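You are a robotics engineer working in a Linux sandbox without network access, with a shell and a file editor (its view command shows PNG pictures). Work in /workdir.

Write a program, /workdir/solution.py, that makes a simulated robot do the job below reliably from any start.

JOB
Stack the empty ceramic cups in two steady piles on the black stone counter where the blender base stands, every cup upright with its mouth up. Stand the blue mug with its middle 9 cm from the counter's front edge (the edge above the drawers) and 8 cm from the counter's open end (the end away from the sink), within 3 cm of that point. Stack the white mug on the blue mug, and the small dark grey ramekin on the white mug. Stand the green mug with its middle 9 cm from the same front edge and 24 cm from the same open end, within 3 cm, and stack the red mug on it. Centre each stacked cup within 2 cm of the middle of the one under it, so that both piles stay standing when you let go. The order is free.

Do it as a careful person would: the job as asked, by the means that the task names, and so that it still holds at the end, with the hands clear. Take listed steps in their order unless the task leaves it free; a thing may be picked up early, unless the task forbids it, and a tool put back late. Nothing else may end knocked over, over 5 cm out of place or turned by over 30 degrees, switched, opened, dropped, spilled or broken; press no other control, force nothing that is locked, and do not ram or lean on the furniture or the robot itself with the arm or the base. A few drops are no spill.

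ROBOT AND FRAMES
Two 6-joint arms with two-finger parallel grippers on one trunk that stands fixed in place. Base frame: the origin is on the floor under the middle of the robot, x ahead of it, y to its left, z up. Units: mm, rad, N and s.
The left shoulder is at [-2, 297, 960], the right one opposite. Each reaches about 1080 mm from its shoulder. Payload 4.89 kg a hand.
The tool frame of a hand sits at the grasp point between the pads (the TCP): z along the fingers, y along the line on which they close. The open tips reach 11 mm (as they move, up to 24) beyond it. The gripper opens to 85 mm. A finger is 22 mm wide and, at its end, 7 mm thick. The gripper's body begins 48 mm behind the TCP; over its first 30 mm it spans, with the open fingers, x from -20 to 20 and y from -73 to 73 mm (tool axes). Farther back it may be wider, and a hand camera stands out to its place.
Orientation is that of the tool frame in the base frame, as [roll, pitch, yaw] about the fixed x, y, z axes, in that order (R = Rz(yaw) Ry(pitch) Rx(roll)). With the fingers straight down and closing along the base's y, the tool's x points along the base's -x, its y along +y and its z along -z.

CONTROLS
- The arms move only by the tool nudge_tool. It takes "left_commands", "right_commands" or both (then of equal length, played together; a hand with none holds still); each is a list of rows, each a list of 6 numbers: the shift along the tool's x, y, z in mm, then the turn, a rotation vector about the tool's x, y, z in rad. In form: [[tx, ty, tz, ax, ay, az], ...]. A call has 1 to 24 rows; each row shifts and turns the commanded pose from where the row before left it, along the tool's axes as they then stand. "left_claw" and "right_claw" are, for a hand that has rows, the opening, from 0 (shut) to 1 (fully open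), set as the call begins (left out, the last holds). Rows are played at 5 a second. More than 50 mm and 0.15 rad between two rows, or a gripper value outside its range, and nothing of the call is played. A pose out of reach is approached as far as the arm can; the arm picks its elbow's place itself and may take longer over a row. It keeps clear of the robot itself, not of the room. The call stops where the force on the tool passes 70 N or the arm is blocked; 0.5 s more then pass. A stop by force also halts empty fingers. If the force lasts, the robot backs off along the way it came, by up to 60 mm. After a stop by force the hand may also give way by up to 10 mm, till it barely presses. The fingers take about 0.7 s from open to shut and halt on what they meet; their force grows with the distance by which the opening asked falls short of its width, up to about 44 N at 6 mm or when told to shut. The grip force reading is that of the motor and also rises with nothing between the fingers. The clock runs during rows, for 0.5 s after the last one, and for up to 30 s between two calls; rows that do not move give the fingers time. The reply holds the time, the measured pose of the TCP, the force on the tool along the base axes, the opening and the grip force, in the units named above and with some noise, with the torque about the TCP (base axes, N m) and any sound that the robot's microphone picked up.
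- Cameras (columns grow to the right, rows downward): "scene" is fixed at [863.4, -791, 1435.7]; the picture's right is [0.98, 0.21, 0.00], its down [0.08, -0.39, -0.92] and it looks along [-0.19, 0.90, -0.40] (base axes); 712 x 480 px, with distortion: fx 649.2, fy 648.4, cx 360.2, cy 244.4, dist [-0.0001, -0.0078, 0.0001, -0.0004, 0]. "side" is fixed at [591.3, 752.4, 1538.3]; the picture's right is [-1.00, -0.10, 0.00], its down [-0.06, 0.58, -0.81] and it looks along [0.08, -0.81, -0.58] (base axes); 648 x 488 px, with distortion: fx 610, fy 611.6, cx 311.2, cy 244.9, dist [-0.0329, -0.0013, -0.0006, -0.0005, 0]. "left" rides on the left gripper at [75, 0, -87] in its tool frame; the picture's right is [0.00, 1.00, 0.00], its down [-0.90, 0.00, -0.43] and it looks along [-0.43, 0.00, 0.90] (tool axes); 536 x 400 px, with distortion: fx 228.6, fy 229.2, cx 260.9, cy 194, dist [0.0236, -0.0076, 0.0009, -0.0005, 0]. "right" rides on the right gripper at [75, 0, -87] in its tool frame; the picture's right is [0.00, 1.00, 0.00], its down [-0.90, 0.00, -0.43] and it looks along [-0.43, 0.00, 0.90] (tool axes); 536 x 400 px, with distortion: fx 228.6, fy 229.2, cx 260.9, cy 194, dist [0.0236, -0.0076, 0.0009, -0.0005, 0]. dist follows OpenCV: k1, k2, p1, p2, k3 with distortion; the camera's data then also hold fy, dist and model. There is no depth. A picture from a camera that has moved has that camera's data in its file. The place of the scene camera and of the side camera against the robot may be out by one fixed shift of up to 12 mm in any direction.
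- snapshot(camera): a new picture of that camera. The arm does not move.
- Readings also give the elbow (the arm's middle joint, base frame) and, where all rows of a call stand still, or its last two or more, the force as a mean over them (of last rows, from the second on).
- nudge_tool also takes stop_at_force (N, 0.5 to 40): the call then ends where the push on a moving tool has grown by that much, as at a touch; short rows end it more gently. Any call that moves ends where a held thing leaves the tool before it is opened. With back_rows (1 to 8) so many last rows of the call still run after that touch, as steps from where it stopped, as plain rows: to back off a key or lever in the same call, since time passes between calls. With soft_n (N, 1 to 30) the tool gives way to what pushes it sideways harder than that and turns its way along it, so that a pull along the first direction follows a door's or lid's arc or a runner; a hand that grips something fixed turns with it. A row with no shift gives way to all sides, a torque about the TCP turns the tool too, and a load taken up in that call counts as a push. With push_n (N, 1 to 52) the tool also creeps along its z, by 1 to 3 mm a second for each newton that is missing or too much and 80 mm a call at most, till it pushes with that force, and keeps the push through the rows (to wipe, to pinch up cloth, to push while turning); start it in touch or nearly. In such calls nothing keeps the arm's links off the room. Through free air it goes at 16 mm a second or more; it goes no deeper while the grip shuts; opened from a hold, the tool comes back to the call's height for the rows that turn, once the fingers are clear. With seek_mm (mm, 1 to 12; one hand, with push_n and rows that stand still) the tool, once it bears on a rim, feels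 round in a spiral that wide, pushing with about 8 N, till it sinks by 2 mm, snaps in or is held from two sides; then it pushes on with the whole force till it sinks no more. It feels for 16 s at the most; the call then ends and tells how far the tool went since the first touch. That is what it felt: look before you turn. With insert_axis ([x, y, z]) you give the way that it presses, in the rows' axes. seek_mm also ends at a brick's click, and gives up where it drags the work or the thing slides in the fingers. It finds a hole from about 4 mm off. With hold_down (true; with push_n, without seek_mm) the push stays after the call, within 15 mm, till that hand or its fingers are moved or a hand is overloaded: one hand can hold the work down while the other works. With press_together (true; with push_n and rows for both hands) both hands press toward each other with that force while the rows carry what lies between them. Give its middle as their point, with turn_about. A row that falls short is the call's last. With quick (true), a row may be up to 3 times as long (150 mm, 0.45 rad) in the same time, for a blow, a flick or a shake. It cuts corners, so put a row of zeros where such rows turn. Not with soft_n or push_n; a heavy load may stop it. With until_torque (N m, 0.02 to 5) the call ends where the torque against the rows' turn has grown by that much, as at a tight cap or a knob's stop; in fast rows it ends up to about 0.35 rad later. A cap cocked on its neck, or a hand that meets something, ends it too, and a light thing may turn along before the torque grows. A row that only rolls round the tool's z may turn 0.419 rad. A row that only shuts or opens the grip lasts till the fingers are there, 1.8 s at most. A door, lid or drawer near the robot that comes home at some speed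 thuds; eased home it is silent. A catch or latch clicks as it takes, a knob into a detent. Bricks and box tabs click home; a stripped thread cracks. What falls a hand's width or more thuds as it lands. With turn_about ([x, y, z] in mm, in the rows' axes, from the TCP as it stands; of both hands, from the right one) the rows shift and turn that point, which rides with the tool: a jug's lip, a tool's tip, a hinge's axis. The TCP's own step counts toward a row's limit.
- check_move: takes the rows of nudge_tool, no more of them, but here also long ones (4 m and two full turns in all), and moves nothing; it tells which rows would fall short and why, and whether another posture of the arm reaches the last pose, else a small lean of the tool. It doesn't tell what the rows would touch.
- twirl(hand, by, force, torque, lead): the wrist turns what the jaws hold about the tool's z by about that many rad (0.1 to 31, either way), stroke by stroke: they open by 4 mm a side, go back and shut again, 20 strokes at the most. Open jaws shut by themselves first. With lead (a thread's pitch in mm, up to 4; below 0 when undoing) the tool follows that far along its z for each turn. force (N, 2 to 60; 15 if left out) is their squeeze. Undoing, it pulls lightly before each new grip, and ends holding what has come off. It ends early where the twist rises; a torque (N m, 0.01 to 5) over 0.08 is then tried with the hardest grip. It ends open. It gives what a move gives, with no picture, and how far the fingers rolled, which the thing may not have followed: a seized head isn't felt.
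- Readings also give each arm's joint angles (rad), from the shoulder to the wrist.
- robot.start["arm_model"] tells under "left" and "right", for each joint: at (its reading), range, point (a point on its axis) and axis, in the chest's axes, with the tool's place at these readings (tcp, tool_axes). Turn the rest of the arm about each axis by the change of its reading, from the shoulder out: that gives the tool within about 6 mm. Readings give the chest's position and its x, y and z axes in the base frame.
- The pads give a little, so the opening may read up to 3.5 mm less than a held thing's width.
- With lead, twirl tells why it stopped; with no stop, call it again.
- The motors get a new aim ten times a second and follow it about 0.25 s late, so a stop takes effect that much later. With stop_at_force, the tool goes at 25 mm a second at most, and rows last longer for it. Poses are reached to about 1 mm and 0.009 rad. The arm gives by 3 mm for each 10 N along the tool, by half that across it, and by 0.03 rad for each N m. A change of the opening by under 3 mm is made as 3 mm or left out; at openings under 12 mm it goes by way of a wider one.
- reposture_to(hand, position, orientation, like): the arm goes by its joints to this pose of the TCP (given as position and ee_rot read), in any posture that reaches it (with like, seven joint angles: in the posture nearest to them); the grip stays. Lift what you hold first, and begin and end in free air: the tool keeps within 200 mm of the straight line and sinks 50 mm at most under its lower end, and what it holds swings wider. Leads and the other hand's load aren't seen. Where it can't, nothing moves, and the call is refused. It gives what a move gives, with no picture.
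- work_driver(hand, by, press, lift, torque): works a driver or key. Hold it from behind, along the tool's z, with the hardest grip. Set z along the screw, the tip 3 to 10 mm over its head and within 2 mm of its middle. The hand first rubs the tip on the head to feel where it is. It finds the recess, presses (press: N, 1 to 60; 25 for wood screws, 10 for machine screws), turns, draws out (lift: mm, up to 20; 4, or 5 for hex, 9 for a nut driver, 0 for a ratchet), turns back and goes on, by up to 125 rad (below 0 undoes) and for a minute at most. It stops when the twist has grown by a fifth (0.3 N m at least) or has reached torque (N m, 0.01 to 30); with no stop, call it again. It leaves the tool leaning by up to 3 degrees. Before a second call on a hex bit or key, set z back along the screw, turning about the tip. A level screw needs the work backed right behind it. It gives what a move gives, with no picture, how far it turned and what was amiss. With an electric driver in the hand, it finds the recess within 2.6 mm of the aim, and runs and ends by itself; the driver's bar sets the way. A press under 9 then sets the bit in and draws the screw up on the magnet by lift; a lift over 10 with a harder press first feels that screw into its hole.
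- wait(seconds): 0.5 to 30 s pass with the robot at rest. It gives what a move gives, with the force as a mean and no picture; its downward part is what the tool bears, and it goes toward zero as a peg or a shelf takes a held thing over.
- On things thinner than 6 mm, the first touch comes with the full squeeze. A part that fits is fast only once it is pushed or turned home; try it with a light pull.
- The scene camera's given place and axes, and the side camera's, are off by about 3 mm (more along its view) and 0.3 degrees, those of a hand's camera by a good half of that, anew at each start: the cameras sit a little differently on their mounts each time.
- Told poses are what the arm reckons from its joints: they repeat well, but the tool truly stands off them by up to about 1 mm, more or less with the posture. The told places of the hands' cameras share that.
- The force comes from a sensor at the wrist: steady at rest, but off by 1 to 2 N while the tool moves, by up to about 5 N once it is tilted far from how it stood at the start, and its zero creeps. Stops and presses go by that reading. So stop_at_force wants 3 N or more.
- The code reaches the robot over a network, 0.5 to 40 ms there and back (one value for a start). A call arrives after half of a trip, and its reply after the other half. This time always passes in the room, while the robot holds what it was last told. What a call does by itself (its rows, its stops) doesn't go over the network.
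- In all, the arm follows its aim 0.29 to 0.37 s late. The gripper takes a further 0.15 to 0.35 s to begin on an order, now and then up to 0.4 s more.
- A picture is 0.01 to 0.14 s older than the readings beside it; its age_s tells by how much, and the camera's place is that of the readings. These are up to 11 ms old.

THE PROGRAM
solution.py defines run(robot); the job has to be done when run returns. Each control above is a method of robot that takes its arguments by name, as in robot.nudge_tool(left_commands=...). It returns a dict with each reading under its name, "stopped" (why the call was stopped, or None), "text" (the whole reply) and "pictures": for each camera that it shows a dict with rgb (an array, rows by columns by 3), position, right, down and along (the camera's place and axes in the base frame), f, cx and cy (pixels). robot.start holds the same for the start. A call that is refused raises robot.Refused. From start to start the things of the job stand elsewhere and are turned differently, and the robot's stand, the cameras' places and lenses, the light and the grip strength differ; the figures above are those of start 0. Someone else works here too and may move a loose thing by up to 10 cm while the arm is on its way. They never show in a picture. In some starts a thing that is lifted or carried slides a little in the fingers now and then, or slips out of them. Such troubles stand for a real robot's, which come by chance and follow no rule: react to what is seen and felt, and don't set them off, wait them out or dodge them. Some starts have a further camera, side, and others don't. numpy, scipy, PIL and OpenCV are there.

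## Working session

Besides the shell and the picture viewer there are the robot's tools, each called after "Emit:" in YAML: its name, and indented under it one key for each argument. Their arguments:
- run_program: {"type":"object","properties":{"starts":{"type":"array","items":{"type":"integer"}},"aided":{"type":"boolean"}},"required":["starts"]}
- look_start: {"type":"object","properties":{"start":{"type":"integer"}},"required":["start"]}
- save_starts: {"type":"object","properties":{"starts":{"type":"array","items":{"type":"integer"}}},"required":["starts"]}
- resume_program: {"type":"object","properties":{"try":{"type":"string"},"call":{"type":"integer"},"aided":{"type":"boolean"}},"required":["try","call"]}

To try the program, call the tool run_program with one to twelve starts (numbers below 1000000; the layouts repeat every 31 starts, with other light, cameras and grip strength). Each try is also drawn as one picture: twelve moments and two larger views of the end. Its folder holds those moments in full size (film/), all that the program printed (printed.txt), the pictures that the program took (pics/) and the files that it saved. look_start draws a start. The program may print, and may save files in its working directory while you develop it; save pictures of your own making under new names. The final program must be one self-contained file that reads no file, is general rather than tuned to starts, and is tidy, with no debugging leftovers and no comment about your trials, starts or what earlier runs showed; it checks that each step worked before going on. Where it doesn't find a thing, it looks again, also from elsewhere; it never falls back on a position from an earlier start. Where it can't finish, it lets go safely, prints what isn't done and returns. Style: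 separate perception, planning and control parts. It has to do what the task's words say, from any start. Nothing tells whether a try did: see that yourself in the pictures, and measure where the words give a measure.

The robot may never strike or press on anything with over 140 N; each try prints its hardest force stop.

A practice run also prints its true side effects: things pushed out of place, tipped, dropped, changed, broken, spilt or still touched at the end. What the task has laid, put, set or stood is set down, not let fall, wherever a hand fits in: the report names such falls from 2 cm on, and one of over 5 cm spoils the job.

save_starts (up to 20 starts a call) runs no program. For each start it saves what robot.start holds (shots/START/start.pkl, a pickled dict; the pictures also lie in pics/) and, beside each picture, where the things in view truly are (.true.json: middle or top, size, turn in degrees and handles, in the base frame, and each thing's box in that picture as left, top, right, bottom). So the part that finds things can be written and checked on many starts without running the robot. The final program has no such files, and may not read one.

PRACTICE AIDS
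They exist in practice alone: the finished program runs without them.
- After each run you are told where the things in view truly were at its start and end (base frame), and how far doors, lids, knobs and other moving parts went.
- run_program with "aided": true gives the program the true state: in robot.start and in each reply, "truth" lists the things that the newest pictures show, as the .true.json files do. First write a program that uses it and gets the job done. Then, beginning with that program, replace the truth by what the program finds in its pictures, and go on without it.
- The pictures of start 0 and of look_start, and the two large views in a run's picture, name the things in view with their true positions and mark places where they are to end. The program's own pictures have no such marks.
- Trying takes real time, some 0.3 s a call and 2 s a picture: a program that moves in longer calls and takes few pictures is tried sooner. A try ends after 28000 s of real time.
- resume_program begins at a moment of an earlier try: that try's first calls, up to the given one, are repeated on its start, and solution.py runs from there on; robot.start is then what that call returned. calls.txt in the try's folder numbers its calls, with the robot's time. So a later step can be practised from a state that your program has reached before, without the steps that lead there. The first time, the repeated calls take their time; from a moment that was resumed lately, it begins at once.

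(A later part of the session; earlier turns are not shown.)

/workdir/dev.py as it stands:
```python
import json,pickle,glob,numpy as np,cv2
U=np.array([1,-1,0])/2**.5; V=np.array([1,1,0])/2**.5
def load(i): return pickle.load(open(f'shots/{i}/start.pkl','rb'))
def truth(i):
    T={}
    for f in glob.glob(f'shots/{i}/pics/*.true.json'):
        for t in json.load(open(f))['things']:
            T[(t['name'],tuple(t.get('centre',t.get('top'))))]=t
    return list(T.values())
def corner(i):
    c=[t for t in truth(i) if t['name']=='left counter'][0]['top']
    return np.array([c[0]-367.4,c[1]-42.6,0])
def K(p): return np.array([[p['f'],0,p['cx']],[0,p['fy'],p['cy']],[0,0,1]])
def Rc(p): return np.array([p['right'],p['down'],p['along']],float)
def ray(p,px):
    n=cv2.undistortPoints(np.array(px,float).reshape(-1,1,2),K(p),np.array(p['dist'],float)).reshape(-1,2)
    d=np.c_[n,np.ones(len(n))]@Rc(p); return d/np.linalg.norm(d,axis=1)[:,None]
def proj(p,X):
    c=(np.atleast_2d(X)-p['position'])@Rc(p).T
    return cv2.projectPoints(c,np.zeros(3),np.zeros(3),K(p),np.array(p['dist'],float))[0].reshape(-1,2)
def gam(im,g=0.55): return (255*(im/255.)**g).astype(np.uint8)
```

View /workdir/v/a.png

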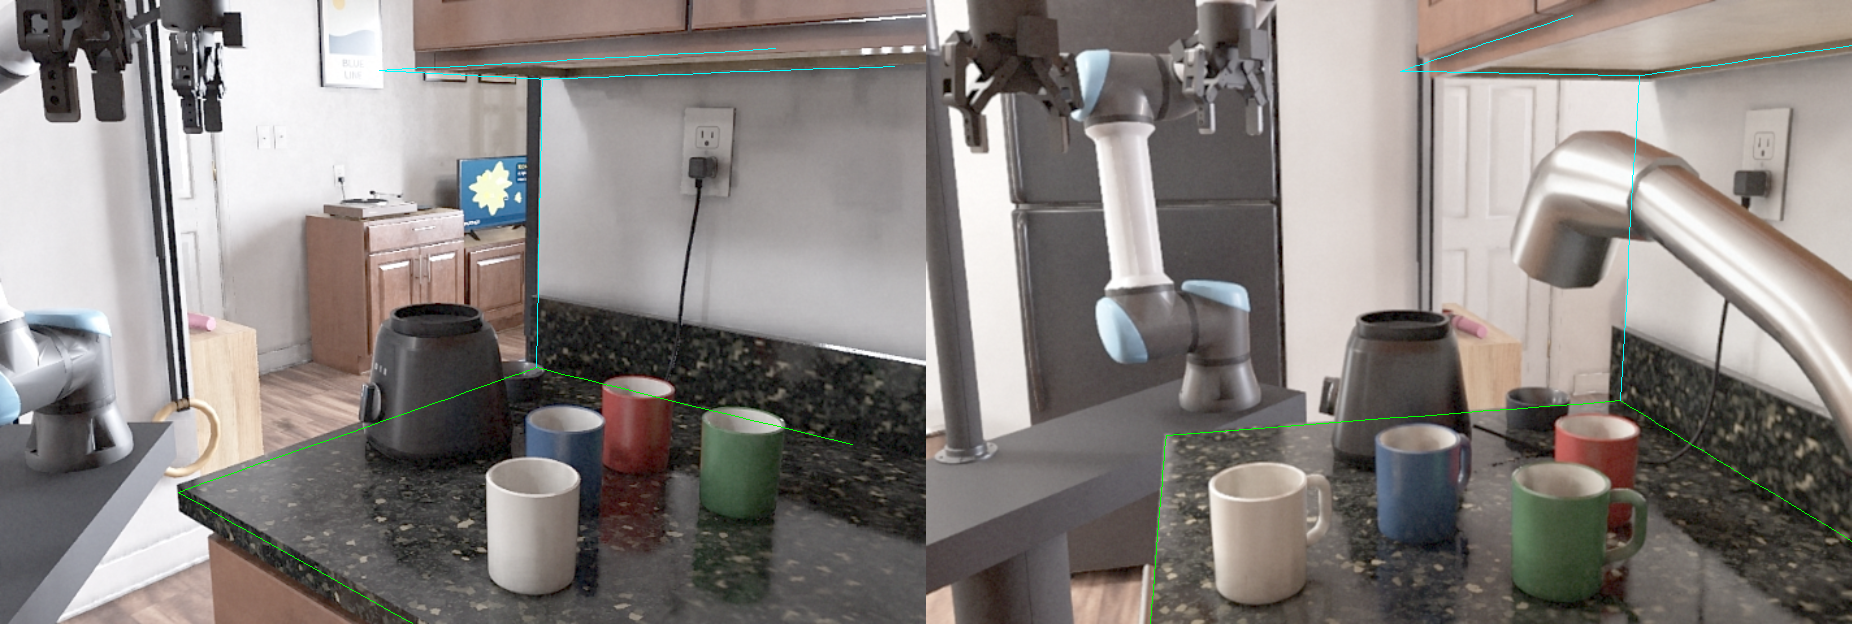

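```bash
cd /workdir; cat > solution.py <<'E'
import numpy as np, pickle, time
from scipy.spatial.transform import Rotation as Rot
U=np.array([1,-1,0])/2**.5; V=np.array([1,1,0])/2**.5
def frame(heading,tilt,roll=0.):
    h,t=np.radians(heading),np.radians(tilt)
    z=np.array([np.sin(t)*np.cos(h),np.sin(t)*np.sin(h),-np.cos(t)]); y=np.array([-np.sin(h),np.cos(h),0])
    return np.c_[np.cross(y,z),y,z]@Rot.from_euler('z',np.radians(roll)).as_matrix()
class Hand:
    def __init__(s,robot,side):
        s.r=robot;s.side=side;s.last=robot.start
    def pose(s):
        return np.array(s.last[s.side+'_position']),Rot.from_euler('xyz',s.last[s.side+'_ee_rot']).as_matrix()
    def go(s,p,R=None,claw=None,step=35,**kw):
        p0,R0=s.pose(); R=R0 if R is None else R; p=np.array(p,float)
        rv=Rot.from_matrix(R0.T@R).as_rotvec()
        n=int(max(1,np.ceil(np.linalg.norm(p-p0)/step),np.ceil(np.linalg.norm(rv)/.13)))
        rows=[];Rc=R0
        for i in range(n):
            rows.append(list(Rc.T@(p-p0)/n)+list(rv/n)); Rc=Rc@Rot.from_rotvec(rv/n).as_matrix()
        for k in range(0,n,24):
            a={s.side+'_commands':rows[k:k+24]}
            if claw is not None:a[s.side+'_claw']=claw
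            t=time.time();s.last=s.r.nudge_tool(**a,**kw)
            q,Q=s.pose()
            print(s.side,'t',s.last['time_s'],'err',np.round(q-p,1),np.round(Rot.from_matrix(Q.T@R).magnitude(),3),s.last['stopped'],s.last[s.side+'_force'],s.last[s.side+'_opening'],s.last[s.side+'_joint angles'],list(s.last.get('pictures',{})),round(time.time()-t,1))
    def snap(s,name,cam=None):
        r=s.r.snapshot(camera=cam or s.side); p=r['pictures'][cam or s.side]
        pickle.dump(p,open(name+'.pkl','wb')); return r
def run(robot):
    R=Hand(robot,'right');L=Hand(robot,'left')
    T=robot.start['truth']
    c=[t for t in T if t['name']=='left counter'][0]['top']; c=np.array([c[0]-367.4,c[1]-42.6,0])
    P=lambda u,v,z:c+U*u+V*v+[0,0,z]
    L.go([380,380,1250],frame(0,0))
    print(L.last['text'])
    R.go(P(330,130,1220),frame(20,20)); r=R.snap('r1'); print(r['text'],r.keys())
    R.go(P(400,260,1130),frame(20,25)); R.snap('r2')
    R.go(P(230,120,1130),frame(20,0)); R.snap('r3')
    R.go([430,-330,1250],frame(0,0))
    L.go(P(100,130,1220),frame(0,20)); L.snap('l1')
    L.go(P(-20,300,1170),frame(0,35)); L.snap('l2')
    L.go(P(30,420,1100),frame(0,25)); L.snap('l3')
    L.go(P(70,480,1020),frame(0,5)); L.snap('l4'); L.snap('s1','scene')
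    L.go(P(-20,400,1100),frame(0,25))
E
```

```text
(no output)
```

Emit:
run_program:
  starts: [0]
  aided: true

```text
start 0: the program ran to its end; ended at 21 s after 18 calls; force stops 0; side effects: none; picture: runs/002_start0/film.png
truly, at the start (base frame, mm): mug middle [784.0, -40.0, 960.0], turned -171.0 degrees; left counter top [721.0, 43.0, 914.0], turned -45.0 degrees; mug middle [726.0, -203.0, 960.0], turned 135.0 degrees; ramekin middle [739.0, 258.0, 932.0], turned -42.0 degrees; mug middle [967.0, -96.0, 960.0], turned 57.0 degrees; mug middle [914.0, 69.0, 960.0], turned 135.0 degrees; blender dial middle [566.0, 81.0, 977.0], turned to 0.0 degrees (shut 0.0, open 100.0); blender base middle [643.0, 120.0, 995.0], turned -63.0 degrees
truly, at the end (base frame, mm): mug middle [784.0, -40.0, 960.0], turned -171.0 degrees; left counter top [721.0, 43.0, 914.0], turned -45.0 degrees; mug middle [726.0, -203.0, 960.0], turned 135.0 degrees; ramekin middle [739.0, 258.0, 932.0], turned -42.0 degrees; mug middle [967.0, -96.0, 960.0], turned 57.0 degrees; mug middle [914.0, 69.0, 960.0], turned 135.0 degrees; blender base middle [643.0, 120.0, 995.0], turned -63.0 degrees; blender dial middle [566.0, 81.0, 977.0], turned to 0.0 degrees (shut 0.0, open 100.0); blender base cord middle [912.0, 224.0, 1002.0]; blender base plug middle [997.0, 250.0, 1238.0], turned -45.0 degrees
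truly, parts that move: blender dial turns from 0 (shut) to 100 (open) degrees: 0 at the start, 0 to 0 on the way, 0 at the end; corner chest top drawer slides from 0 (shut) to 420 (open) mm: 0 at the start, 0 to 0 on the way, 0 at the end; faucet spout turns from -70 (shut) to 70 (open) degrees: -42 at the start, -42 to -42 on the way, -42 at the end; right gym ring turns from -40 (shut) to 40 (open) degrees: 0 at the start, 0 to 0 on the way, 0 at the end
left t 2.3 err [-0.3 -0.2  0.5] 0.004 None [0.0, -0.3, -0.4] 85.2 [-0.307, -0.417, 0.0, 1.611, 1.196, 1.567, -0.307] [] 3.3
time_s: 2.3
left_position: [379.7, 379.8, 1250.5]
left_ee_rot: [-3.138, 0.002, -3.142]
left_force: [0.0, -0.3, -0.4]
left_torque: [0.05, -0.02, -0.01]
left_opening: 85.2
left_grasp_force: 0.1
left_joint angles: [-0.307, -0.417, 0.0, 1.611, 1.196, 1.567, -0.307]
left_elbow: [-102.1, 361.1, 1349.0]
right_position: [430.4, -199.5, 1256.3]
right_ee_rot: [3.138, 0.0, -3.14]
right_force: [-0.2, -0.1, 0.2]
right_torque: [0.01, -0.02, 0.0]
right_opening: 85.2
right_grasp_force: 0.1
right_joint angles: [0.22, -0.152, 0.0, 1.415, 1.264, 1.567, 0.218]
right_elbow: [-4.1, -427.2, 1379.8]
left joints allow a turn about the tool's z of: [2.618, -3.316]
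chest position: [-0.1, -0.1, 960.1]
chest axes: [[1.0, 0.0001, 0.0], [-0.0001, 1.0, 0.0], [0.0, 0.0, 1.0]]
right t 4.7 err [0.5 0.4 0.4] 0.004 None [-0.9, -0.1, 0.0] 85.2 [0.206, 0.232, 0.0, 1.234, 1.81, 1.52, -0.136] [] 3.4
taken dict_keys(['stopped', 'text', 'taken', 'truth', 'pictures'])
right t 6.6 err [ 0.1 -0.7  0.2] 0.005 None [-0.5, 0.4, -1.2] 85.2 [0.22, 0.565, 0.0, 1.037, 2.039, 1.518, -0.119] [] 2.8
right t 8.7 err [-0.4  1.1  0.1] 0.007 None [0.3, 0.3, -0.2] 85.2 [0.358, 0.319, 0.0, 1.23, 1.555, 1.574, 0.012] [] 2.8
right t 11.4 err [ 0.7 -1.2  0.6] 0.009 None [-0.1, 0.6, -0.5] 85.2 [-0.129, -0.274, 0.0, 1.524, 1.246, 1.562, -0.129] [] 3.8
left t 14.2 err [ 0.4  0.4 -1.7] 0.006 None [0.3, 0.1, 0.1] 85.2 [0.571, 0.105, 0.0, 1.379, 1.778, 1.761, 0.541] [] 4.0
left t 16.3 err [-0.3 -0.1 -0.8] 0.006 None [0.9, -0.8, 0.8] 85.2 [0.161, -0.213, 0.0, 1.948, 2.337, 1.662, 0.138] [] 2.8
left t 18.0 err [-0.2  0.2  0.6] 0.002 None [0.4, 0.0, 0.9] 85.2 [0.019, 0.105, 0.0, 1.738, 2.278, 1.578, 0.016] [] 2.3
left t 19.5 err [ 0.2 -0.4 -0.1] 0.003 None [-0.1, 0.2, 0.1] 85.2 [-0.005, 0.44, 0.0, 1.37, 1.895, 1.571, -0.007] [] 2.1
left t 21.2 err [-0.3  0.5 -1.3] 0.007 None [1.4, -0.4, 0.5] 85.2 [-0.026, -0.028, 0.0, 1.883, 2.299, 1.557, -0.024] [] 2.2
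```

```bash
cd /workdir; ls runs/002_start0 runs/002_start0/*/; python3 -c "
from dev import *
ims=[gam(pickle.load(open(f'runs/002_start0/{n}.pkl','rb'))['rgb'][:,:,::-1],0.6) for n in ['r1','r2','r3','l1','l2','l3','l4','s1']]
ims=[cv2.resize(i,(536,400)) for i in ims]+[np.zeros((400,536,3),np.uint8)]
cv2.imwrite('v/a.png',np.vstack([np.hstack(ims[r*3:r*3+3]) for r in range(3)]))
"
```

```text
runs/002_start0:
calls.txt
film
film.png
l1.pkl
l2.pkl
l3.pkl
l4.pkl
pics
printed.txt
r1.pkl
r2.pkl
r3.pkl
s1.pkl
solution.py

runs/002_start0/film/:
00_0s.png
01_0s.png
02_7s.png
03_7s.png
04_14s.png
05_14s.png
06_19s.png
07_19s.png
08_20s.png
09_20s.png
10_21s.png
11_21s.png

runs/002_start0/pics/:
000_left.json
000_left.png
000_right.json
000_right.png
000_scene.json
000_scene.png
000_side.json
000_side.png
003_right.json
003_right.png
006_right.json
006_right.png
008_right.json
008_right.png
012_left.json
012_left.png
014_left.json
014_left.png
016_left.json
016_left.png
019_left.json
019_left.png
020_scene.json
020_scene.png
```

View /workdir/v/a.png

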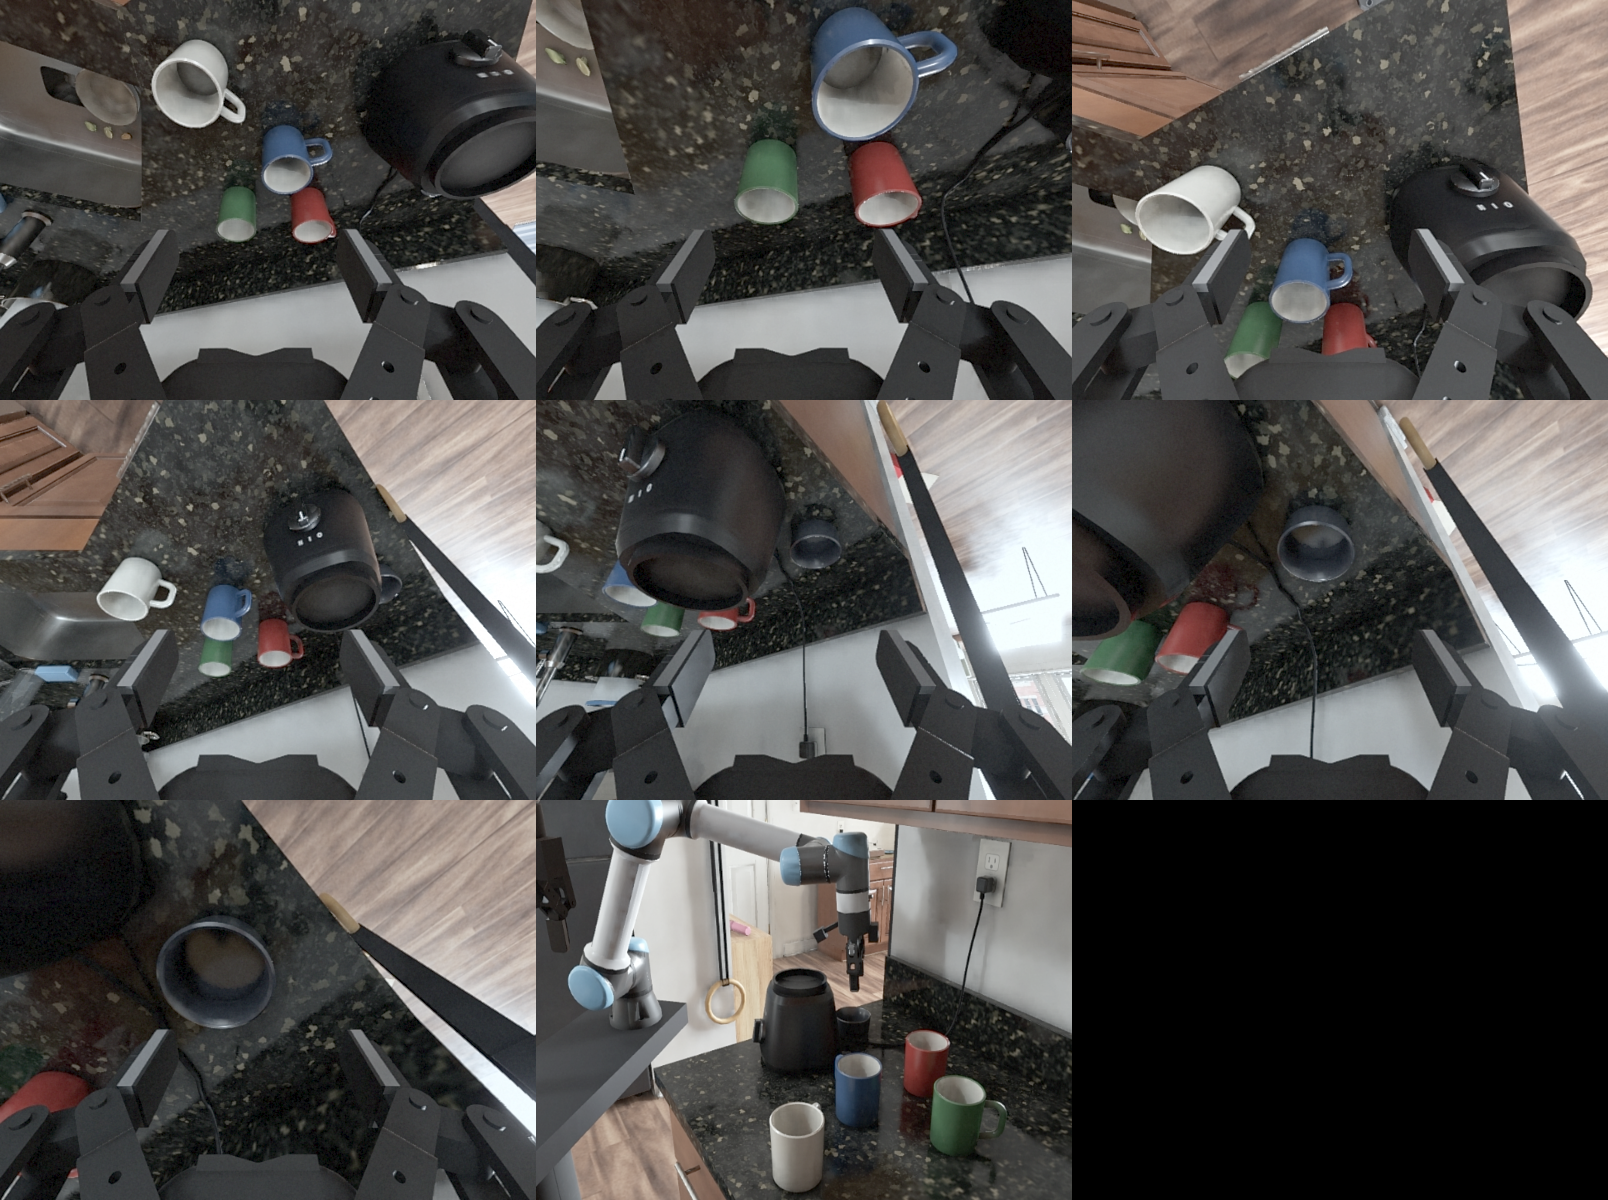

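```bash
cd /workdir; cat >> dev.py <<'E'
def axis_of(t):
    a=np.radians(t['yaw']); c=np.array(t['centre'][:2],float)
    if t['name']!='mug': return c
    return c+np.array([[np.cos(a),-np.sin(a)],[np.sin(a),np.cos(a)]])@[-1.6,14.7]
def tri(rays):
    A=sum(np.eye(3)-np.outer(d,d) for o,d in rays); b=sum((np.eye(3)-np.outer(d,d))@o for o,d in rays)
    return np.linalg.solve(A,b)
def circ(c,r,z,n=90):
    a=np.linspace(0,2*np.pi,n); return np.c_[c[0]+r*np.cos(a),c[1]+r*np.sin(a),np.full(n,z)]
def crop(p,centre,half,S,curves=(),g=0.55):
    q=proj(p,centre)[0]; x0,y0=int(q[0]-half),int(q[1]-half)
    M=np.array([[S,0,-x0*S],[0,S,-y0*S]],float)
    im=cv2.warpAffine(gam(p['rgb'][:,:,::-1],g),M,(int(2*half*S),)*2,flags=cv2.INTER_CUBIC)
    for X,col in curves:
        for w in (proj(p,X)-[x0,y0])*S: cv2.circle(im,(int(round(w[0])),int(round(w[1]))),1,col,-1)
    return im
E
python3 -c "
from dev import *
L=lambda n:pickle.load(open(f'runs/002_start0/{n}.pkl','rb'))
r=[(L(n)['position'],ray(L(n),px)[0]) for n,px in [('l1',(398,112)),('l2',(363,45)),('l3',(355,58)),('l4',(355,130))]]
print(tri(r))
G=(0,255,0);Y=(0,255,255)
b=[788,-54]
i1=crop(L('r2'),[*b,980],100,3,[(circ(b,40,1006),G),(circ(b,35,1006),Y),(circ(b,40,914),G)])
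b=[739,258]
i2=crop(L('l4'),[*b,940],100,3,[(circ(b,42.5,949),G),(circ(b,38,949),Y),(circ(b,40,914),G)])
i3=crop(L('l3'),[*b,940],60,5,[(circ(b,42.5,949),G),(circ(b,38,949),Y),(circ(b,40,914),G)])
s=load(5)['pictures']['scene']
w=axis_of([t for t in truth(5) if t['name']=='mug' and t['centre'][0]==719][0])
i4=crop(s,[*w,960],75,4,[(circ(w,40,1006,30),G),(circ(w,40,914,30),G)])
b=[643,120]
i5=crop(L('l1'),[*b,1010],100,3,[(circ(b,50,1076),G),(circ(b,80,914),Y)])
i6=crop(s,[*b,995],100,3,[(circ(b,50,1076,40),G),(circ(b,80,914,40),Y)])
cv2.imwrite('v/a.png',np.vstack([np.hstack([i1,i2,i3]),np.hstack([i4,i5,i6])]))
"
```

```text
[830.12983223 550.95006134 434.97946454]
```

View /workdir/v/a.png

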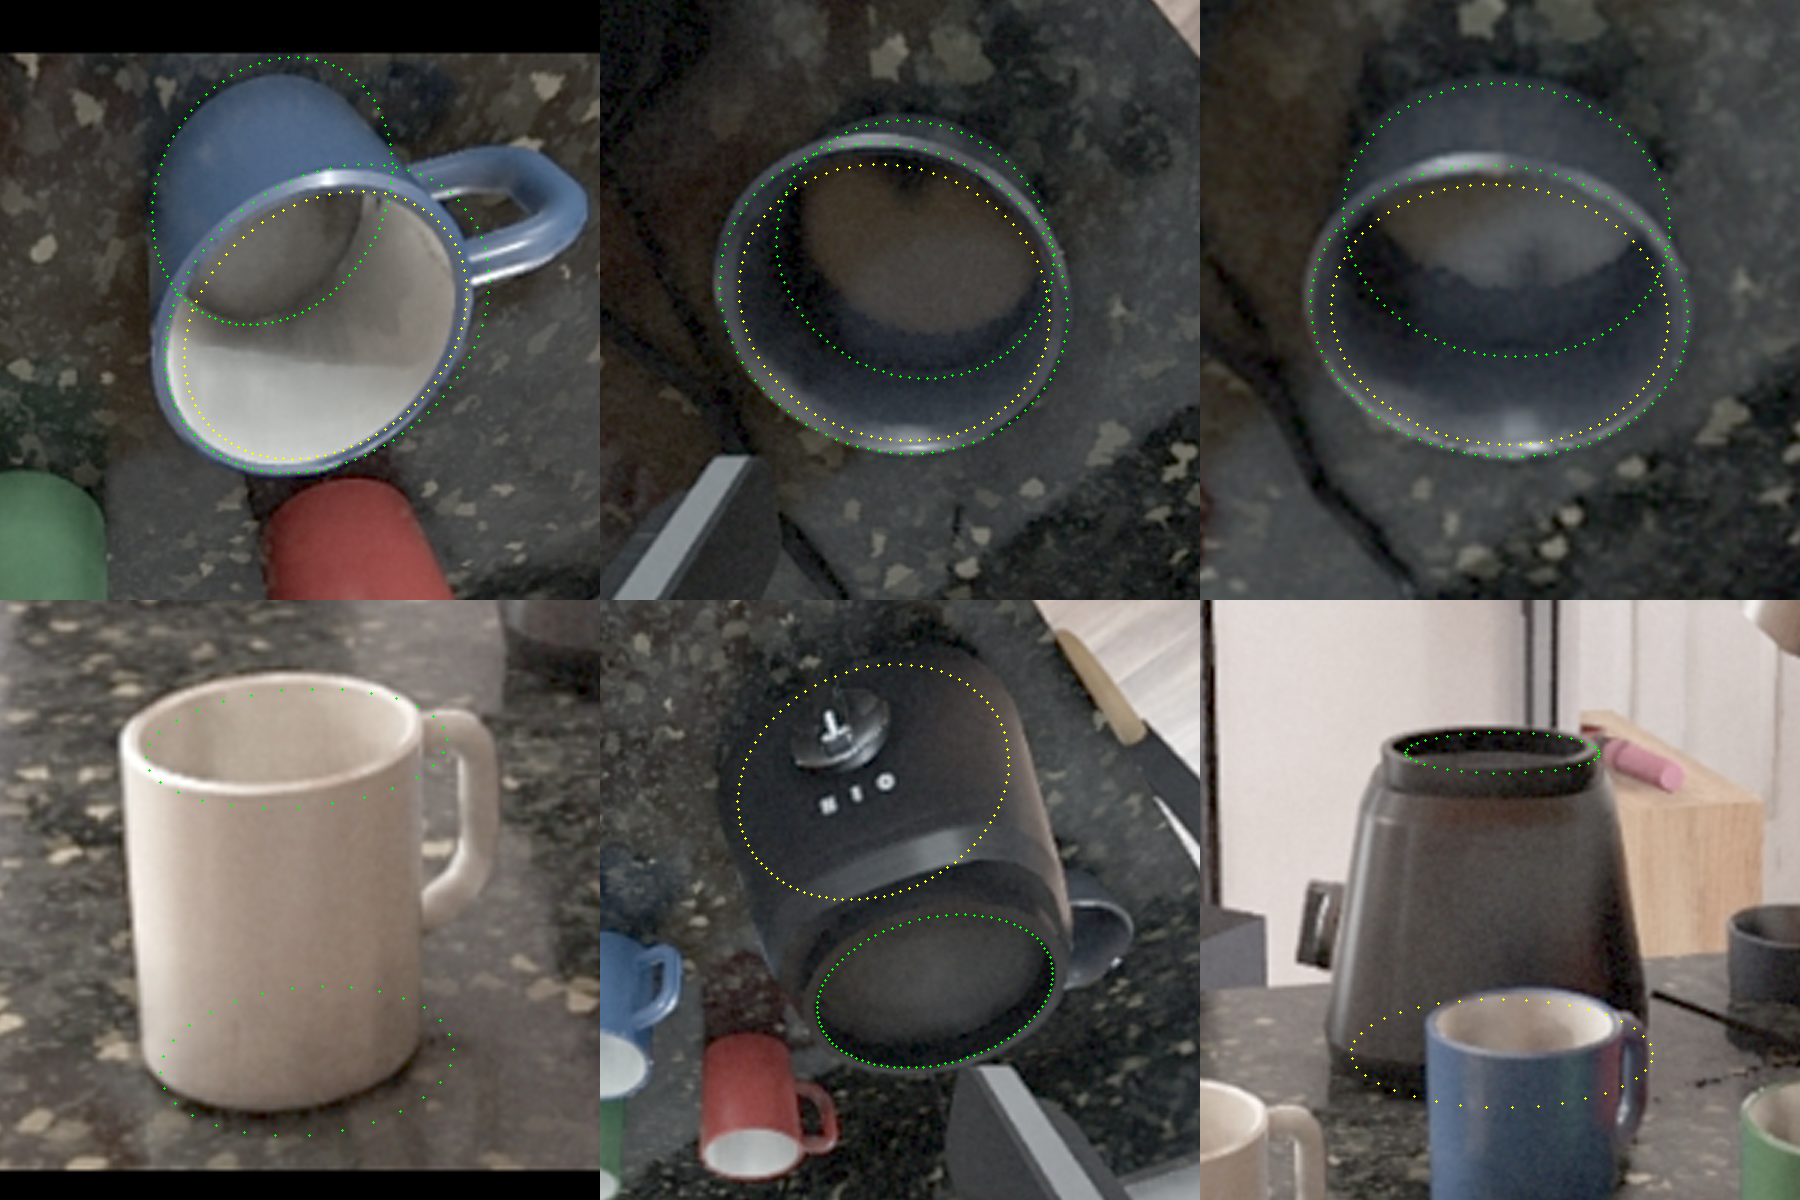

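```bash
cd /workdir; mkdir -p src; cat > src/a_model.py <<'E'
"""Stack four mugs and a ramekin in two piles on the kitchen counter.

Parts: the model of the cups and the room, perception, planning, control, and the job itself.
Lengths are in mm and angles in rad; places are in the robot's base frame unless said otherwise.
"""
from dataclasses import dataclass, field, replace

import cv2
import numpy as np
from scipy import ndimage, sparse
from scipy.sparse.csgraph import dijkstra
from scipy.spatial.transform import Rotation

# ======================================================================================
# Model: the task, the cups and the room
# ======================================================================================

UP = np.array([0.0, 0.0, 1.0])
COUNTER_Z = 914.0

# Each pile: its distance from the open end and from the front edge, and its cups from the bottom up.
PILES = (((80.0, 90.0), ("blue", "white", "ramekin")),
         ((240.0, 90.0), ("green", "red")))

# Fixed furniture as boxes: spans along the front edge (from the open end), into the depth, and in height.
FURNITURE = (((0, 1500), (0, 640), (0, COUNTER_Z)),            # counter
             ((15, 1500), (320, 640), (1368, 2200)),           # wall cabinets
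             ((-100, 1500), (605, 800), (0, 2200)),            # wall, backsplash and what hangs there
             ((730, 1200), (40, 640), (0, 1330)))              # tap

# The blender base as stacked discs: radius, and span of height above the counter.
BLENDER = ((88, 0, 50), (82, 50, 100), (74, 100, 145), (59, 145, 163))


@dataclass(frozen=True)
class Shape:
    radius: float
    wall: float
    height: float
    handle_reach: float
    pinch_depth: float      # how far the finger tips go below the rim


MUG = Shape(radius=40.0, wall=4.5, height=92.0, handle_reach=77.0, pinch_depth=34.0)
RAMEKIN = Shape(radius=43.0, wall=4.0, height=35.0, handle_reach=0.0, pinch_depth=22.0)
SHAPES = {"blue": MUG, "white": MUG, "green": MUG, "red": MUG, "ramekin": RAMEKIN}


def unit(v):
    return v / np.maximum(np.linalg.norm(v, axis=-1, keepdims=True), 1e-9)


def wrap(angle):
    return (angle + np.pi) % (2 * np.pi) - np.pi


def level(angle):
    """Horizontal unit vectors at the given angles."""
    return np.stack([np.cos(angle), np.sin(angle), np.zeros_like(angle)], axis=-1)


def bearing(v):
    return np.arctan2(v[..., 1], v[..., 0])


def apart(a, b):
    """Horizontal distance."""
    return np.linalg.norm(a[..., :2] - b[..., :2], axis=-1)


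@dataclass
class Cup:
    name: str
    foot: np.ndarray                    # middle of its underside
    axis: np.ndarray = field(default_factory=UP.copy)
    handle: np.ndarray = None           # direction of the handle, None where there is none or it is not known

    @property
    def shape(self):
        return SHAPES[self.name]

    @property
    def rim(self):
        return self.foot + self.axis * self.shape.height

    @property
    def lean(self):
        return np.arccos(np.clip(self.axis[2], -1, 1))

    def carried(self, turn, shift):
        """The cup after a rigid motion."""
        handle = None if self.handle is None else turn @ self.handle
        return Cup(self.name, turn @ self.foot + shift, turn @ self.axis, handle)


@dataclass
class Counter:
    corner: np.ndarray      # where the front edge meets the open end
    along: np.ndarray       # along the front edge, towards the sink

    @property
    def axes(self):
        return np.array([self.along, np.cross(UP, self.along), UP])

    def point(self, along, depth, z=COUNTER_Z):
        return np.stack(np.broadcast_arrays(along, depth, z - COUNTER_Z), axis=-1) @ self.axes + self.corner

    def local(self, points):
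        """Distance from the open end, distance from the front edge, and height over the floor."""
        return (points - self.corner) @ self.axes.T + UP * COUNTER_Z


@dataclass
class World:
    counter: Counter
    blender: np.ndarray = None
    cups: dict = field(default_factory=dict)


E
cat > src/c_plan.py <<'E'
# ======================================================================================
# Planning: reach, clearance, grasps and paths
# ======================================================================================
# A pose is six numbers: the TCP's place, then the tool's heading, its tilt from straight down
# towards that heading, and its sideways lean.

FINGERS_DOWN = np.diag([-1.0, 1.0, -1.0])
TIP_REACH = 22.0            # of nearly shut finger tips beyond the TCP
FINGER_HALF_WIDTH = 11.0
APPROACH_GAP = 50.0         # between the fingers while they go over a rim
HOVER = 75.0                # from a pinch up to the pose from which the hand looks at the cup
CARRY_HEIGHT = 22.0         # of a carried cup over what is under it

# Spheres (x, y, z, radius) in the tool frame.
FINGER_SPHERES = np.array([(0, side * y, z, r) for side in (-1, 1) for y, z, r in ((30, 8, 13), (36, -18, 19))], float)
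HAND_SPHERES = np.array([(0, -45, -58, 24), (0, 45, -58, 24), (0, 0, -82, 36), (0, 0, -120, 46), (0, 0, -165, 42),
                         (0, 0, -210, 44), (0, 0, -255, 50), (78, 0, -95, 28), (-48, 0, -110, 24)], float)


def rotation(pose):
    pose = np.asarray(pose)
    angles = (pose[..., 3:] * [1, -1, 1]).reshape(-1, 3)
    return (Rotation.from_euler("ZYX", angles).as_matrix() @ FINGERS_DOWN).reshape(pose.shape[:-1] + (3, 3))


def make_pose(position, turn):
    return np.r_[position, Rotation.from_matrix(turn @ FINGERS_DOWN).as_euler("ZYX") * [1, -1, 1]]


def raised(pose, by):
    return pose + np.r_[0, 0, by, 0, 0, 0]


def to_tool(cup, pose):
    turn = rotation(pose).T
    return cup.carried(turn, -turn @ pose[:3])


def from_tool(cup, pose):
    return cup.carried(rotation(pose), pose[:3])


class ArmModel:
    """Closed-form posture of one arm, with its link lengths taken from the robot's own description."""

    def __init__(self, start, side):
        model = start["arm_model"][side]
        axes = np.array(start["chest axes"])
        base, shoulder, _, elbow, wrist1, wrist2, wrist3, tcp = \
            np.array(model["point"] + [model["tcp"]]) @ axes + start["chest position"]
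        normal = np.array(model["axis"][1]) @ axes
        self.base = base
        self.shoulder_offset, self.forearm_offset, self.wrist_offset = (np.array([shoulder, elbow, wrist2]) - base) @ normal
        self.upper_arm = np.linalg.norm(np.cross(elbow - shoulder, normal))
        self.forearm = np.linalg.norm(wrist1 - elbow)
        self.wrist_link = np.linalg.norm(wrist3 - wrist2)
        self.tool_length = np.linalg.norm(tcp - wrist3) + self.wrist_link
        self.twist_limit = model["range"][6][1]

    def azimuth(self, points):
        reach = points - self.base
        return bearing(reach) - np.arcsin(np.clip(self.wrist_offset / apart(points, self.base), -1, 1))

    def unwound(self, poses):
        """The same poses with the heading counted the way the wrist has to turn."""
        poses = np.array(poses, float)
        azimuth = self.azimuth(poses[..., :3] - self.tool_length * rotation(poses)[..., 2])
        poses[..., 3] = azimuth + wrap(poses[..., 3] - azimuth)
        return poses

    def posture(self, poses, turns):
        """For each pose: the reach left to spare (negative when out of reach) and spheres round the links."""
        tool = turns[:, :, 2]
        wrist3 = poses[:, :3] - self.tool_length * tool
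        azimuth = self.azimuth(wrist3)
        ahead, normal = level(azimuth), level(azimuth + np.pi / 2)
        wrist2 = wrist3 - self.wrist_link * unit(np.cross(tool, normal))
        wrist1 = wrist2 + (self.forearm_offset - self.wrist_offset) * normal
        out, up = np.sum((wrist1 - self.base) * ahead, axis=1), wrist1[:, 2] - self.base[2]
        span = np.hypot(out, up)
        cosine = (self.upper_arm ** 2 + span ** 2 - self.forearm ** 2) / (2 * self.upper_arm * span)
        rise = np.arctan2(up, out) + np.arccos(np.clip(cosine, -1, 1))
        elbow = (self.base + self.forearm_offset * normal
                 + self.upper_arm * (ahead * np.cos(rise)[:, None] + UP * np.sin(rise)[:, None]))
        spare = np.minimum(self.upper_arm + self.forearm - 6 - span, span - 230)
        spare = np.where(np.abs(poses[:, 3] - azimuth) < self.twist_limit - 0.25, spare, -100)
        outward = unit(wrist1 - wrist2)
        links = [((wrist2 + wrist3) / 2, 42), (wrist2, 48), (wrist2 + 62 * outward, 44), (wrist1 + 10 * outward, 50),
                 (elbow, 65), (elbow + (self.shoulder_offset - self.forearm_offset) * normal, 70)]
        links += [(wrist1 + share * (elbow - wrist1), 46) for share in (0.15, 0.3, 0.45, 0.6, 0.8)]
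        return spare, np.stack([centre for centre, _ in links], axis=1), np.array([r for _, r in links], float)


def cup_discs(cup):
    """Upright discs (x, y, z, radius, half height) that together enclose a cup."""
    shape = cup.shape
    middle = (cup.foot + cup.rim) / 2
    sine, cosine = np.sin(cup.lean), abs(np.cos(cup.lean))
    body = [(*middle, shape.radius + shape.height / 2 * sine, shape.height / 2 * cosine + shape.radius * sine)]
    if not shape.handle_reach:
        return body
    at_handle = cup.rim - 29 * cup.axis
    if cup.handle is None:
        return body + [(*at_handle, shape.handle_reach, 25)]
    return body + [(*(at_handle + reach * cup.handle), 11, 25) for reach in (50, shape.handle_reach - 10)]


class Obstacles:
    """Everything that the arm has to keep clear of, as upright prisms in the counter's frame."""

    def __init__(self, world, without=(), open_cup=None):
        self.counter = world.counter
        discs = [d for cup in world.cups.values() if cup.name not in without and cup.name != open_cup
                 for d in cup_discs(cup)]
        if world.blender is not None:
            discs += [(*world.blender[:2], COUNTER_Z + (low + high) / 2, r, (high - low) / 2) for r, low, high in BLENDER]
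            discs.append((*world.blender[:2], COUNTER_Z + 63, 102, 24))     # wherever its dial may point
        if open_cup:
            discs += cup_discs(world.cups[open_cup])[1:]
        self.prisms = [(np.mean(box, axis=1), np.ptp(box, axis=1) / 2, 0.0) for box in FURNITURE]
        self.prisms += [(self.counter.local(np.array(d[:3])), np.array([0, 0, d[4]]), d[3]) for d in discs]

    def distance(self, points, radius=0.0, half_height=0.0, above_counter=False):
        """Distance to the nearest obstacle from points, or from upright discs round them."""
        local = self.counter.local(points)
        nearest = np.full(local.shape[:-1], np.inf)
        for centre, half, rounding in self.prisms[int(above_counter):]:
            gap = np.abs(local - centre) - half
            side = np.hypot(np.maximum(gap[..., 0], 0), np.maximum(gap[..., 1], 0))
            side += np.minimum(np.maximum(gap[..., 0], gap[..., 1]), 0) - rounding - radius
            top = gap[..., 2] - half_height
            outside = np.hypot(np.maximum(side, 0), np.maximum(top, 0))
            nearest = np.minimum(nearest, outside + np.minimum(np.maximum(side, top), 0))
        return nearest

    def clearance(self, arm, poses):
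        """For each pose the least gap round the arm and the hand, negative where it is out of reach."""
        turns = rotation(poses)
        spare, links, radii = arm.posture(poses, turns)
        spheres = np.vstack([FINGER_SPHERES, HAND_SPHERES])
        hand = poses[:, None, :3] + np.einsum("nij,kj->nki", turns, spheres[:, :3])
        gaps = self.distance(np.concatenate([links, hand], axis=1)) - np.r_[radii, spheres[:, 3]]
        return np.where(spare >= 0, gaps.min(axis=1), spare - 100)

    def load_clearance(self, poses, held, like):
        """The least gap round a held cup at poses that differ from `like` in place and heading only."""
        discs = np.array(cup_discs(from_tool(held, like)))
        turns = Rotation.from_euler("z", poses[:, 3:4] - like[3]).as_matrix()
        centres = poses[:, None, :3] + np.einsum("nij,kj->nki", turns, discs[:, :3] - like[:3])
        return self.distance(centres, discs[:, 3], discs[:, 4], above_counter=True).min(axis=1), centres[:, 0]


def pinch_pose(cup, heading, tilt, side):
    """The pose that pinches the cup's wall, with its middle on the given side of the fingers."""
    shape = cup.shape
    sine, cosine = np.sin(tilt), np.cos(tilt)
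    depth = shape.pinch_depth - TIP_REACH * cosine - FINGER_HALF_WIDTH * sine
    front = TIP_REACH * sine + FINGER_HALF_WIDTH * cosine
    back = depth * sine / cosine + FINGER_HALF_WIDTH / cosine
    inner = np.sqrt((shape.radius - shape.wall) ** 2 - ((front + back) / 2) ** 2)
    position = (cup.rim - UP * depth - level(heading) * (front - back) / 2
                - side * level(heading + np.pi / 2) * (shape.radius + inner) / 2)
    return np.r_[position, heading, tilt, 0.0]


E
python3 - <<'E'
exec(open('src/a_model.py').read()+open('src/c_plan.py').read())
from dev import *
s=load(0); arm=ArmModel(s,'left'); print(vars(arm))
p=pickle.load(open('runs/002_start0/s1.pkl','rb')); l4=pickle.load(open('runs/002_start0/l4.pkl','rb'))
c=corner(0); pose=np.r_[c+U*70+V*480+[0,0,1020],0,np.radians(5),0][None]
T=rotation(pose); print(arm.posture(pose,T)[0]); _,links,r=arm.posture(pose,T)
sp=np.vstack([FINGER_SPHERES,HAND_SPHERES]); X=np.vstack([links[0],pose[0,:3]+sp[:,:3]@T[0].T]); r=np.r_[r,sp[:,3]]
def draw(p,X,r,S):
    im=cv2.resize(gam(p['rgb'][:,:,::-1]),None,fx=S,fy=S,interpolation=cv2.INTER_CUBIC)
    for x,rr in zip(X,r):
        q=proj(p,x)[0]*S; cv2.circle(im,(int(q[0]),int(q[1])),int(rr*p['f']*S/((x-p['position'])@p['along'])),(0,255,0),1)
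    return im
im=draw(p,X,r,3)[:800,300:1600]
cv2.imwrite('v/a.png',im)
for side in ['left','right']:
    arm=ArmModel(s,side); pose=make_pose(s[side+'_position'],Rotation.from_euler('xyz',s[side+'_ee_rot']).as_matrix())[None]
    print(pose, arm.posture(pose,rotation(pose))[1][0,4], s[side+'_elbow'])
E
```

```text
{'base': array([ 59.732, 419.924, 960.1  ]), 'shoulder_offset': np.float64(-138.0579520892688), 'forearm_offset': np.float64(-7.045661127305621), 'wrist_offset': np.float64(-134.00576144091838), 'upper_arm': np.float64(424.9634205634463), 'forearm': np.float64(391.9759843485638), 'wrist_link': np.float64(141.4120631444773), 'tool_length': np.float64(283.51209833096686), 'twist_limit': 3.05433}
[198.17203928]
[[ 3.7140000e+02  1.1310000e+02  1.2583000e+03 -5.9265359e-04
  -0.0000000e+00  5.9265359e-04]] [ -15.55408649  449.94877037 1377.32184567] [5.9, 439.0, 1381.1]
[[ 4.30500000e+02 -1.99500000e+02  1.25620000e+03  1.59265359e-03
  -2.00000000e-03  3.59265359e-03]] [ -27.03975735 -432.22087311 1375.92957651] [-4.1, -427.2, 1379.8]
```

View /workdir/v/a.png

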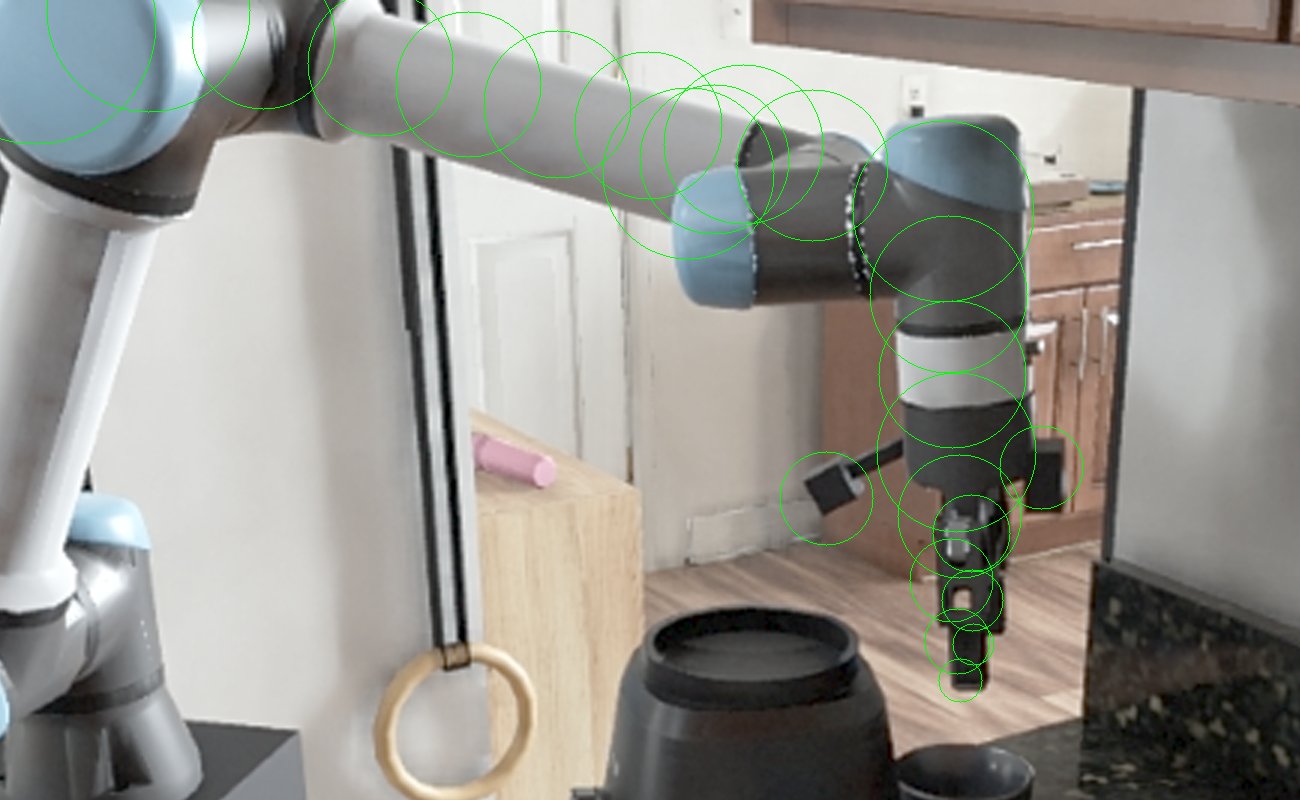

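```bash
cd /workdir; python3 - <<'E'
s=open('src/c_plan.py').read()
s=s.replace('''        self.wrist_link = np.linalg.norm(wrist3 - wrist2)
        self.tool_length = np.linalg.norm(tcp - wrist3) + self.wrist_link
''','''        self.wrist_link = abs((wrist3 - wrist2) @ (np.array(model["axis"][5]) @ axes))
        self.tool_length = abs((tcp - wrist2) @ (np.array(model["axis"][6]) @ axes))
''')
s=s.replace("(78, 0, -95, 28), (-48, 0, -110, 24)","(81, 0, -99, 24), (-46, 0, -110, 26)")
open('src/c_plan.py','w').write(s)
exec(open('src/a_model.py').read()+s)
from dev import *
s=load(0)
for side in ['left','right']:
    arm=ArmModel(s,side); pose=make_pose(s[side+'_position'],Rotation.from_euler('xyz',s[side+'_ee_rot']).as_matrix())[None]
    print(arm.wrist_link,arm.tool_length, arm.posture(pose,rotation(pose))[1][0,4], s[side+'_elbow'])
# least tilt for each cup and arm
def world_of(i):
    T=truth(i); c=corner(i)+UP*914; W=World(Counter(c,U)); W.blender=W.counter.point(119.6,289.4)
    mugs=[t for t in T if t['name']=='mug']
    for n,uv in dict(white=(407,120),blue=(332,276),red=(347,445),green=(501,366)).items():
        t=min(mugs,key=lambda t:np.linalg.norm(W.counter.local(np.array(t['centre'],float))[:2]-uv))
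        W.cups[n]=Cup(n,np.r_[axis_of(t),914],handle=level(np.radians(t['yaw']-60)))
    t=[t for t in T if t['name']=='ramekin'][0]; W.cups['ramekin']=Cup('ramekin',np.r_[axis_of(t),914])
    return W
for i in range(20):
    W=world_of(i); out=[]; gone=[]
    for n in ['blue','white','green','red','ramekin']:
        ob=Obstacles(W,without=gone,open_cup=n); o=n+' '+str(np.round(W.counter.local(W.cups[n].foot)[:2]).astype(int))
        for side in ['left','right']:
            arm=ArmModel(s,side); best=None
            for tilt in range(0,55,5):
                P=arm.unwound([pinch_pose(W.cups[n],h,np.radians(tilt),sd) for h in np.radians(np.arange(0,360,10)) for sd in (-1,1)])
                ob.prisms=ob.prisms
                c=np.minimum(ob.clearance(arm,P),ob.clearance(arm,raised(P,60)))
                if (c>(10 if n!='ramekin' else 3)).any(): best=tilt;break
            o+=f' {side[0]}{best}'
        out.append(o); gone.append(n)
    print(i,' | '.join(out))
E
```

```text
100.04863601417286 242.0314900050384 [   5.60315863  439.29079971 1381.21583413] [5.9, 439.0, 1381.1]
99.99430599588644 242.0865899978543 [  -3.88081842 -427.11039811 1380.23160069] [-4.1, -427.2, 1379.8]
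0 blue [346 268] l0 r0 | white [409 105] l15 r0 | green [488 361] lNone r20 | red [349 430] l15 r25 | ramekin [ 90 455] l0 rNone
1 blue [339 250] l0 r0 | white [400 118] l0 r0 | green [475 371] l25 r20 | red [359 409] l10 r20 | ramekin [ 72 472] l0 rNone
2 blue [339 250] l0 r0 | white [400 118] l0 r0 | green [476 366] l25 r20 | red [340 390] l10 r15 | ramekin [ 76 494] l0 rNone
3 blue [339 250] l0 r0 | white [383  91] l0 r0 | green [465 377] l25 r20 | red [338 446] l10 r25 | ramekin [ 59 476] l0 rNone
4 blue [372 264] l10 r0 | white [417  98] l15 r0 | green [487 335] lNone r30 | red [356 405] l20 r35 | ramekin [ 72 542] l0 rNone
5 blue [339 250] l0 r0 | white [408  96] l15 r0 | green [465 340] l35 r15 | red [349 430] l15 r25 | ramekin [ 67 489] l0 rNone
6 blue [339 250] l0 r0 | white [380 110] l0 r0 | green [457 338] l20 r10 | red [340 422] l10 r20 | ramekin [ 51 549] l0 rNone
7 blue [343 274] l0 r0 | white [392  87] l0 r0 | green [479 351] l30 r25 | red [349 430] l10 r35 | ramekin [ 91 482] l0 rNone
8 blue [329 267] l0 r0 | white [383  74] l0 r0 | green [467 341] l25 r10 | red [349 430] l10 r25 | ramekin [ 92 497] l0 rNone
9 blue [339 250] l0 r0 | white [381 114] l5 r0 | green [475 362] lNone r35 | red [345 407] l15 r35 | ramekin [ 42 463] l0 rNone
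10 blue [320 248] l0 r0 | white [381  74] l0 r0 | green [479 351] l30 r25 | red [335 407] l10 r30 | ramekin [ 68 553] l0 rNone
11 blue [334 266] l0 r0 | white [381  72] l5 r0 | green [479 350] l35 r10 | red [338 416] l10 r10 | ramekin [ 68 483] l0 r15
12 blue [347 241] l0 r0 | white [402 113] l0 r0 | green [479 350] l25 r15 | red [340 434] l10 r25 | ramekin [ 59 516] l0 rNone
13 blue [368 251] l0 r0 | white [409  70] l0 r0 | green [479 349] l25 r5 | red [349 393] l10 r10 | ramekin [ 35 556] l0 rNone
14 blue [327 264] l0 r0 | white [395 113] l0 r0 | green [479 350] l25 r15 | red [349 430] l10 r25 | ramekin [ 75 490] l0 rNone
15 blue [339 250] l0 r0 | white [388  73] l0 r0 | green [479 349] l25 r15 | red [350 404] l10 r20 | ramekin [ 41 500] l0 rNone
16 blue [323 254] l0 r0 | white [400  90] l10 r0 | green [479 350] lNone r30 | red [365 386] l20 r30 | ramekin [ 49 552] l0 rNone
17 blue [339 250] l0 r0 | white [395 111] l0 r0 | green [460 370] l25 r20 | red [327 384] l10 r10 | ramekin [ 62 527] l0 rNone
18 blue [331 264] l0 r0 | white [405 108] l0 r0 | green [453 373] l20 r10 | red [349 430] l10 r10 | ramekin [ 65 506] l0 r20
19 blue [339 250] l0 r0 | white [385 127] l0 r0 | green [479 351] l30 r25 | red [356 435] l10 r40 | ramekin [ 79 542] l0 rNone
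```

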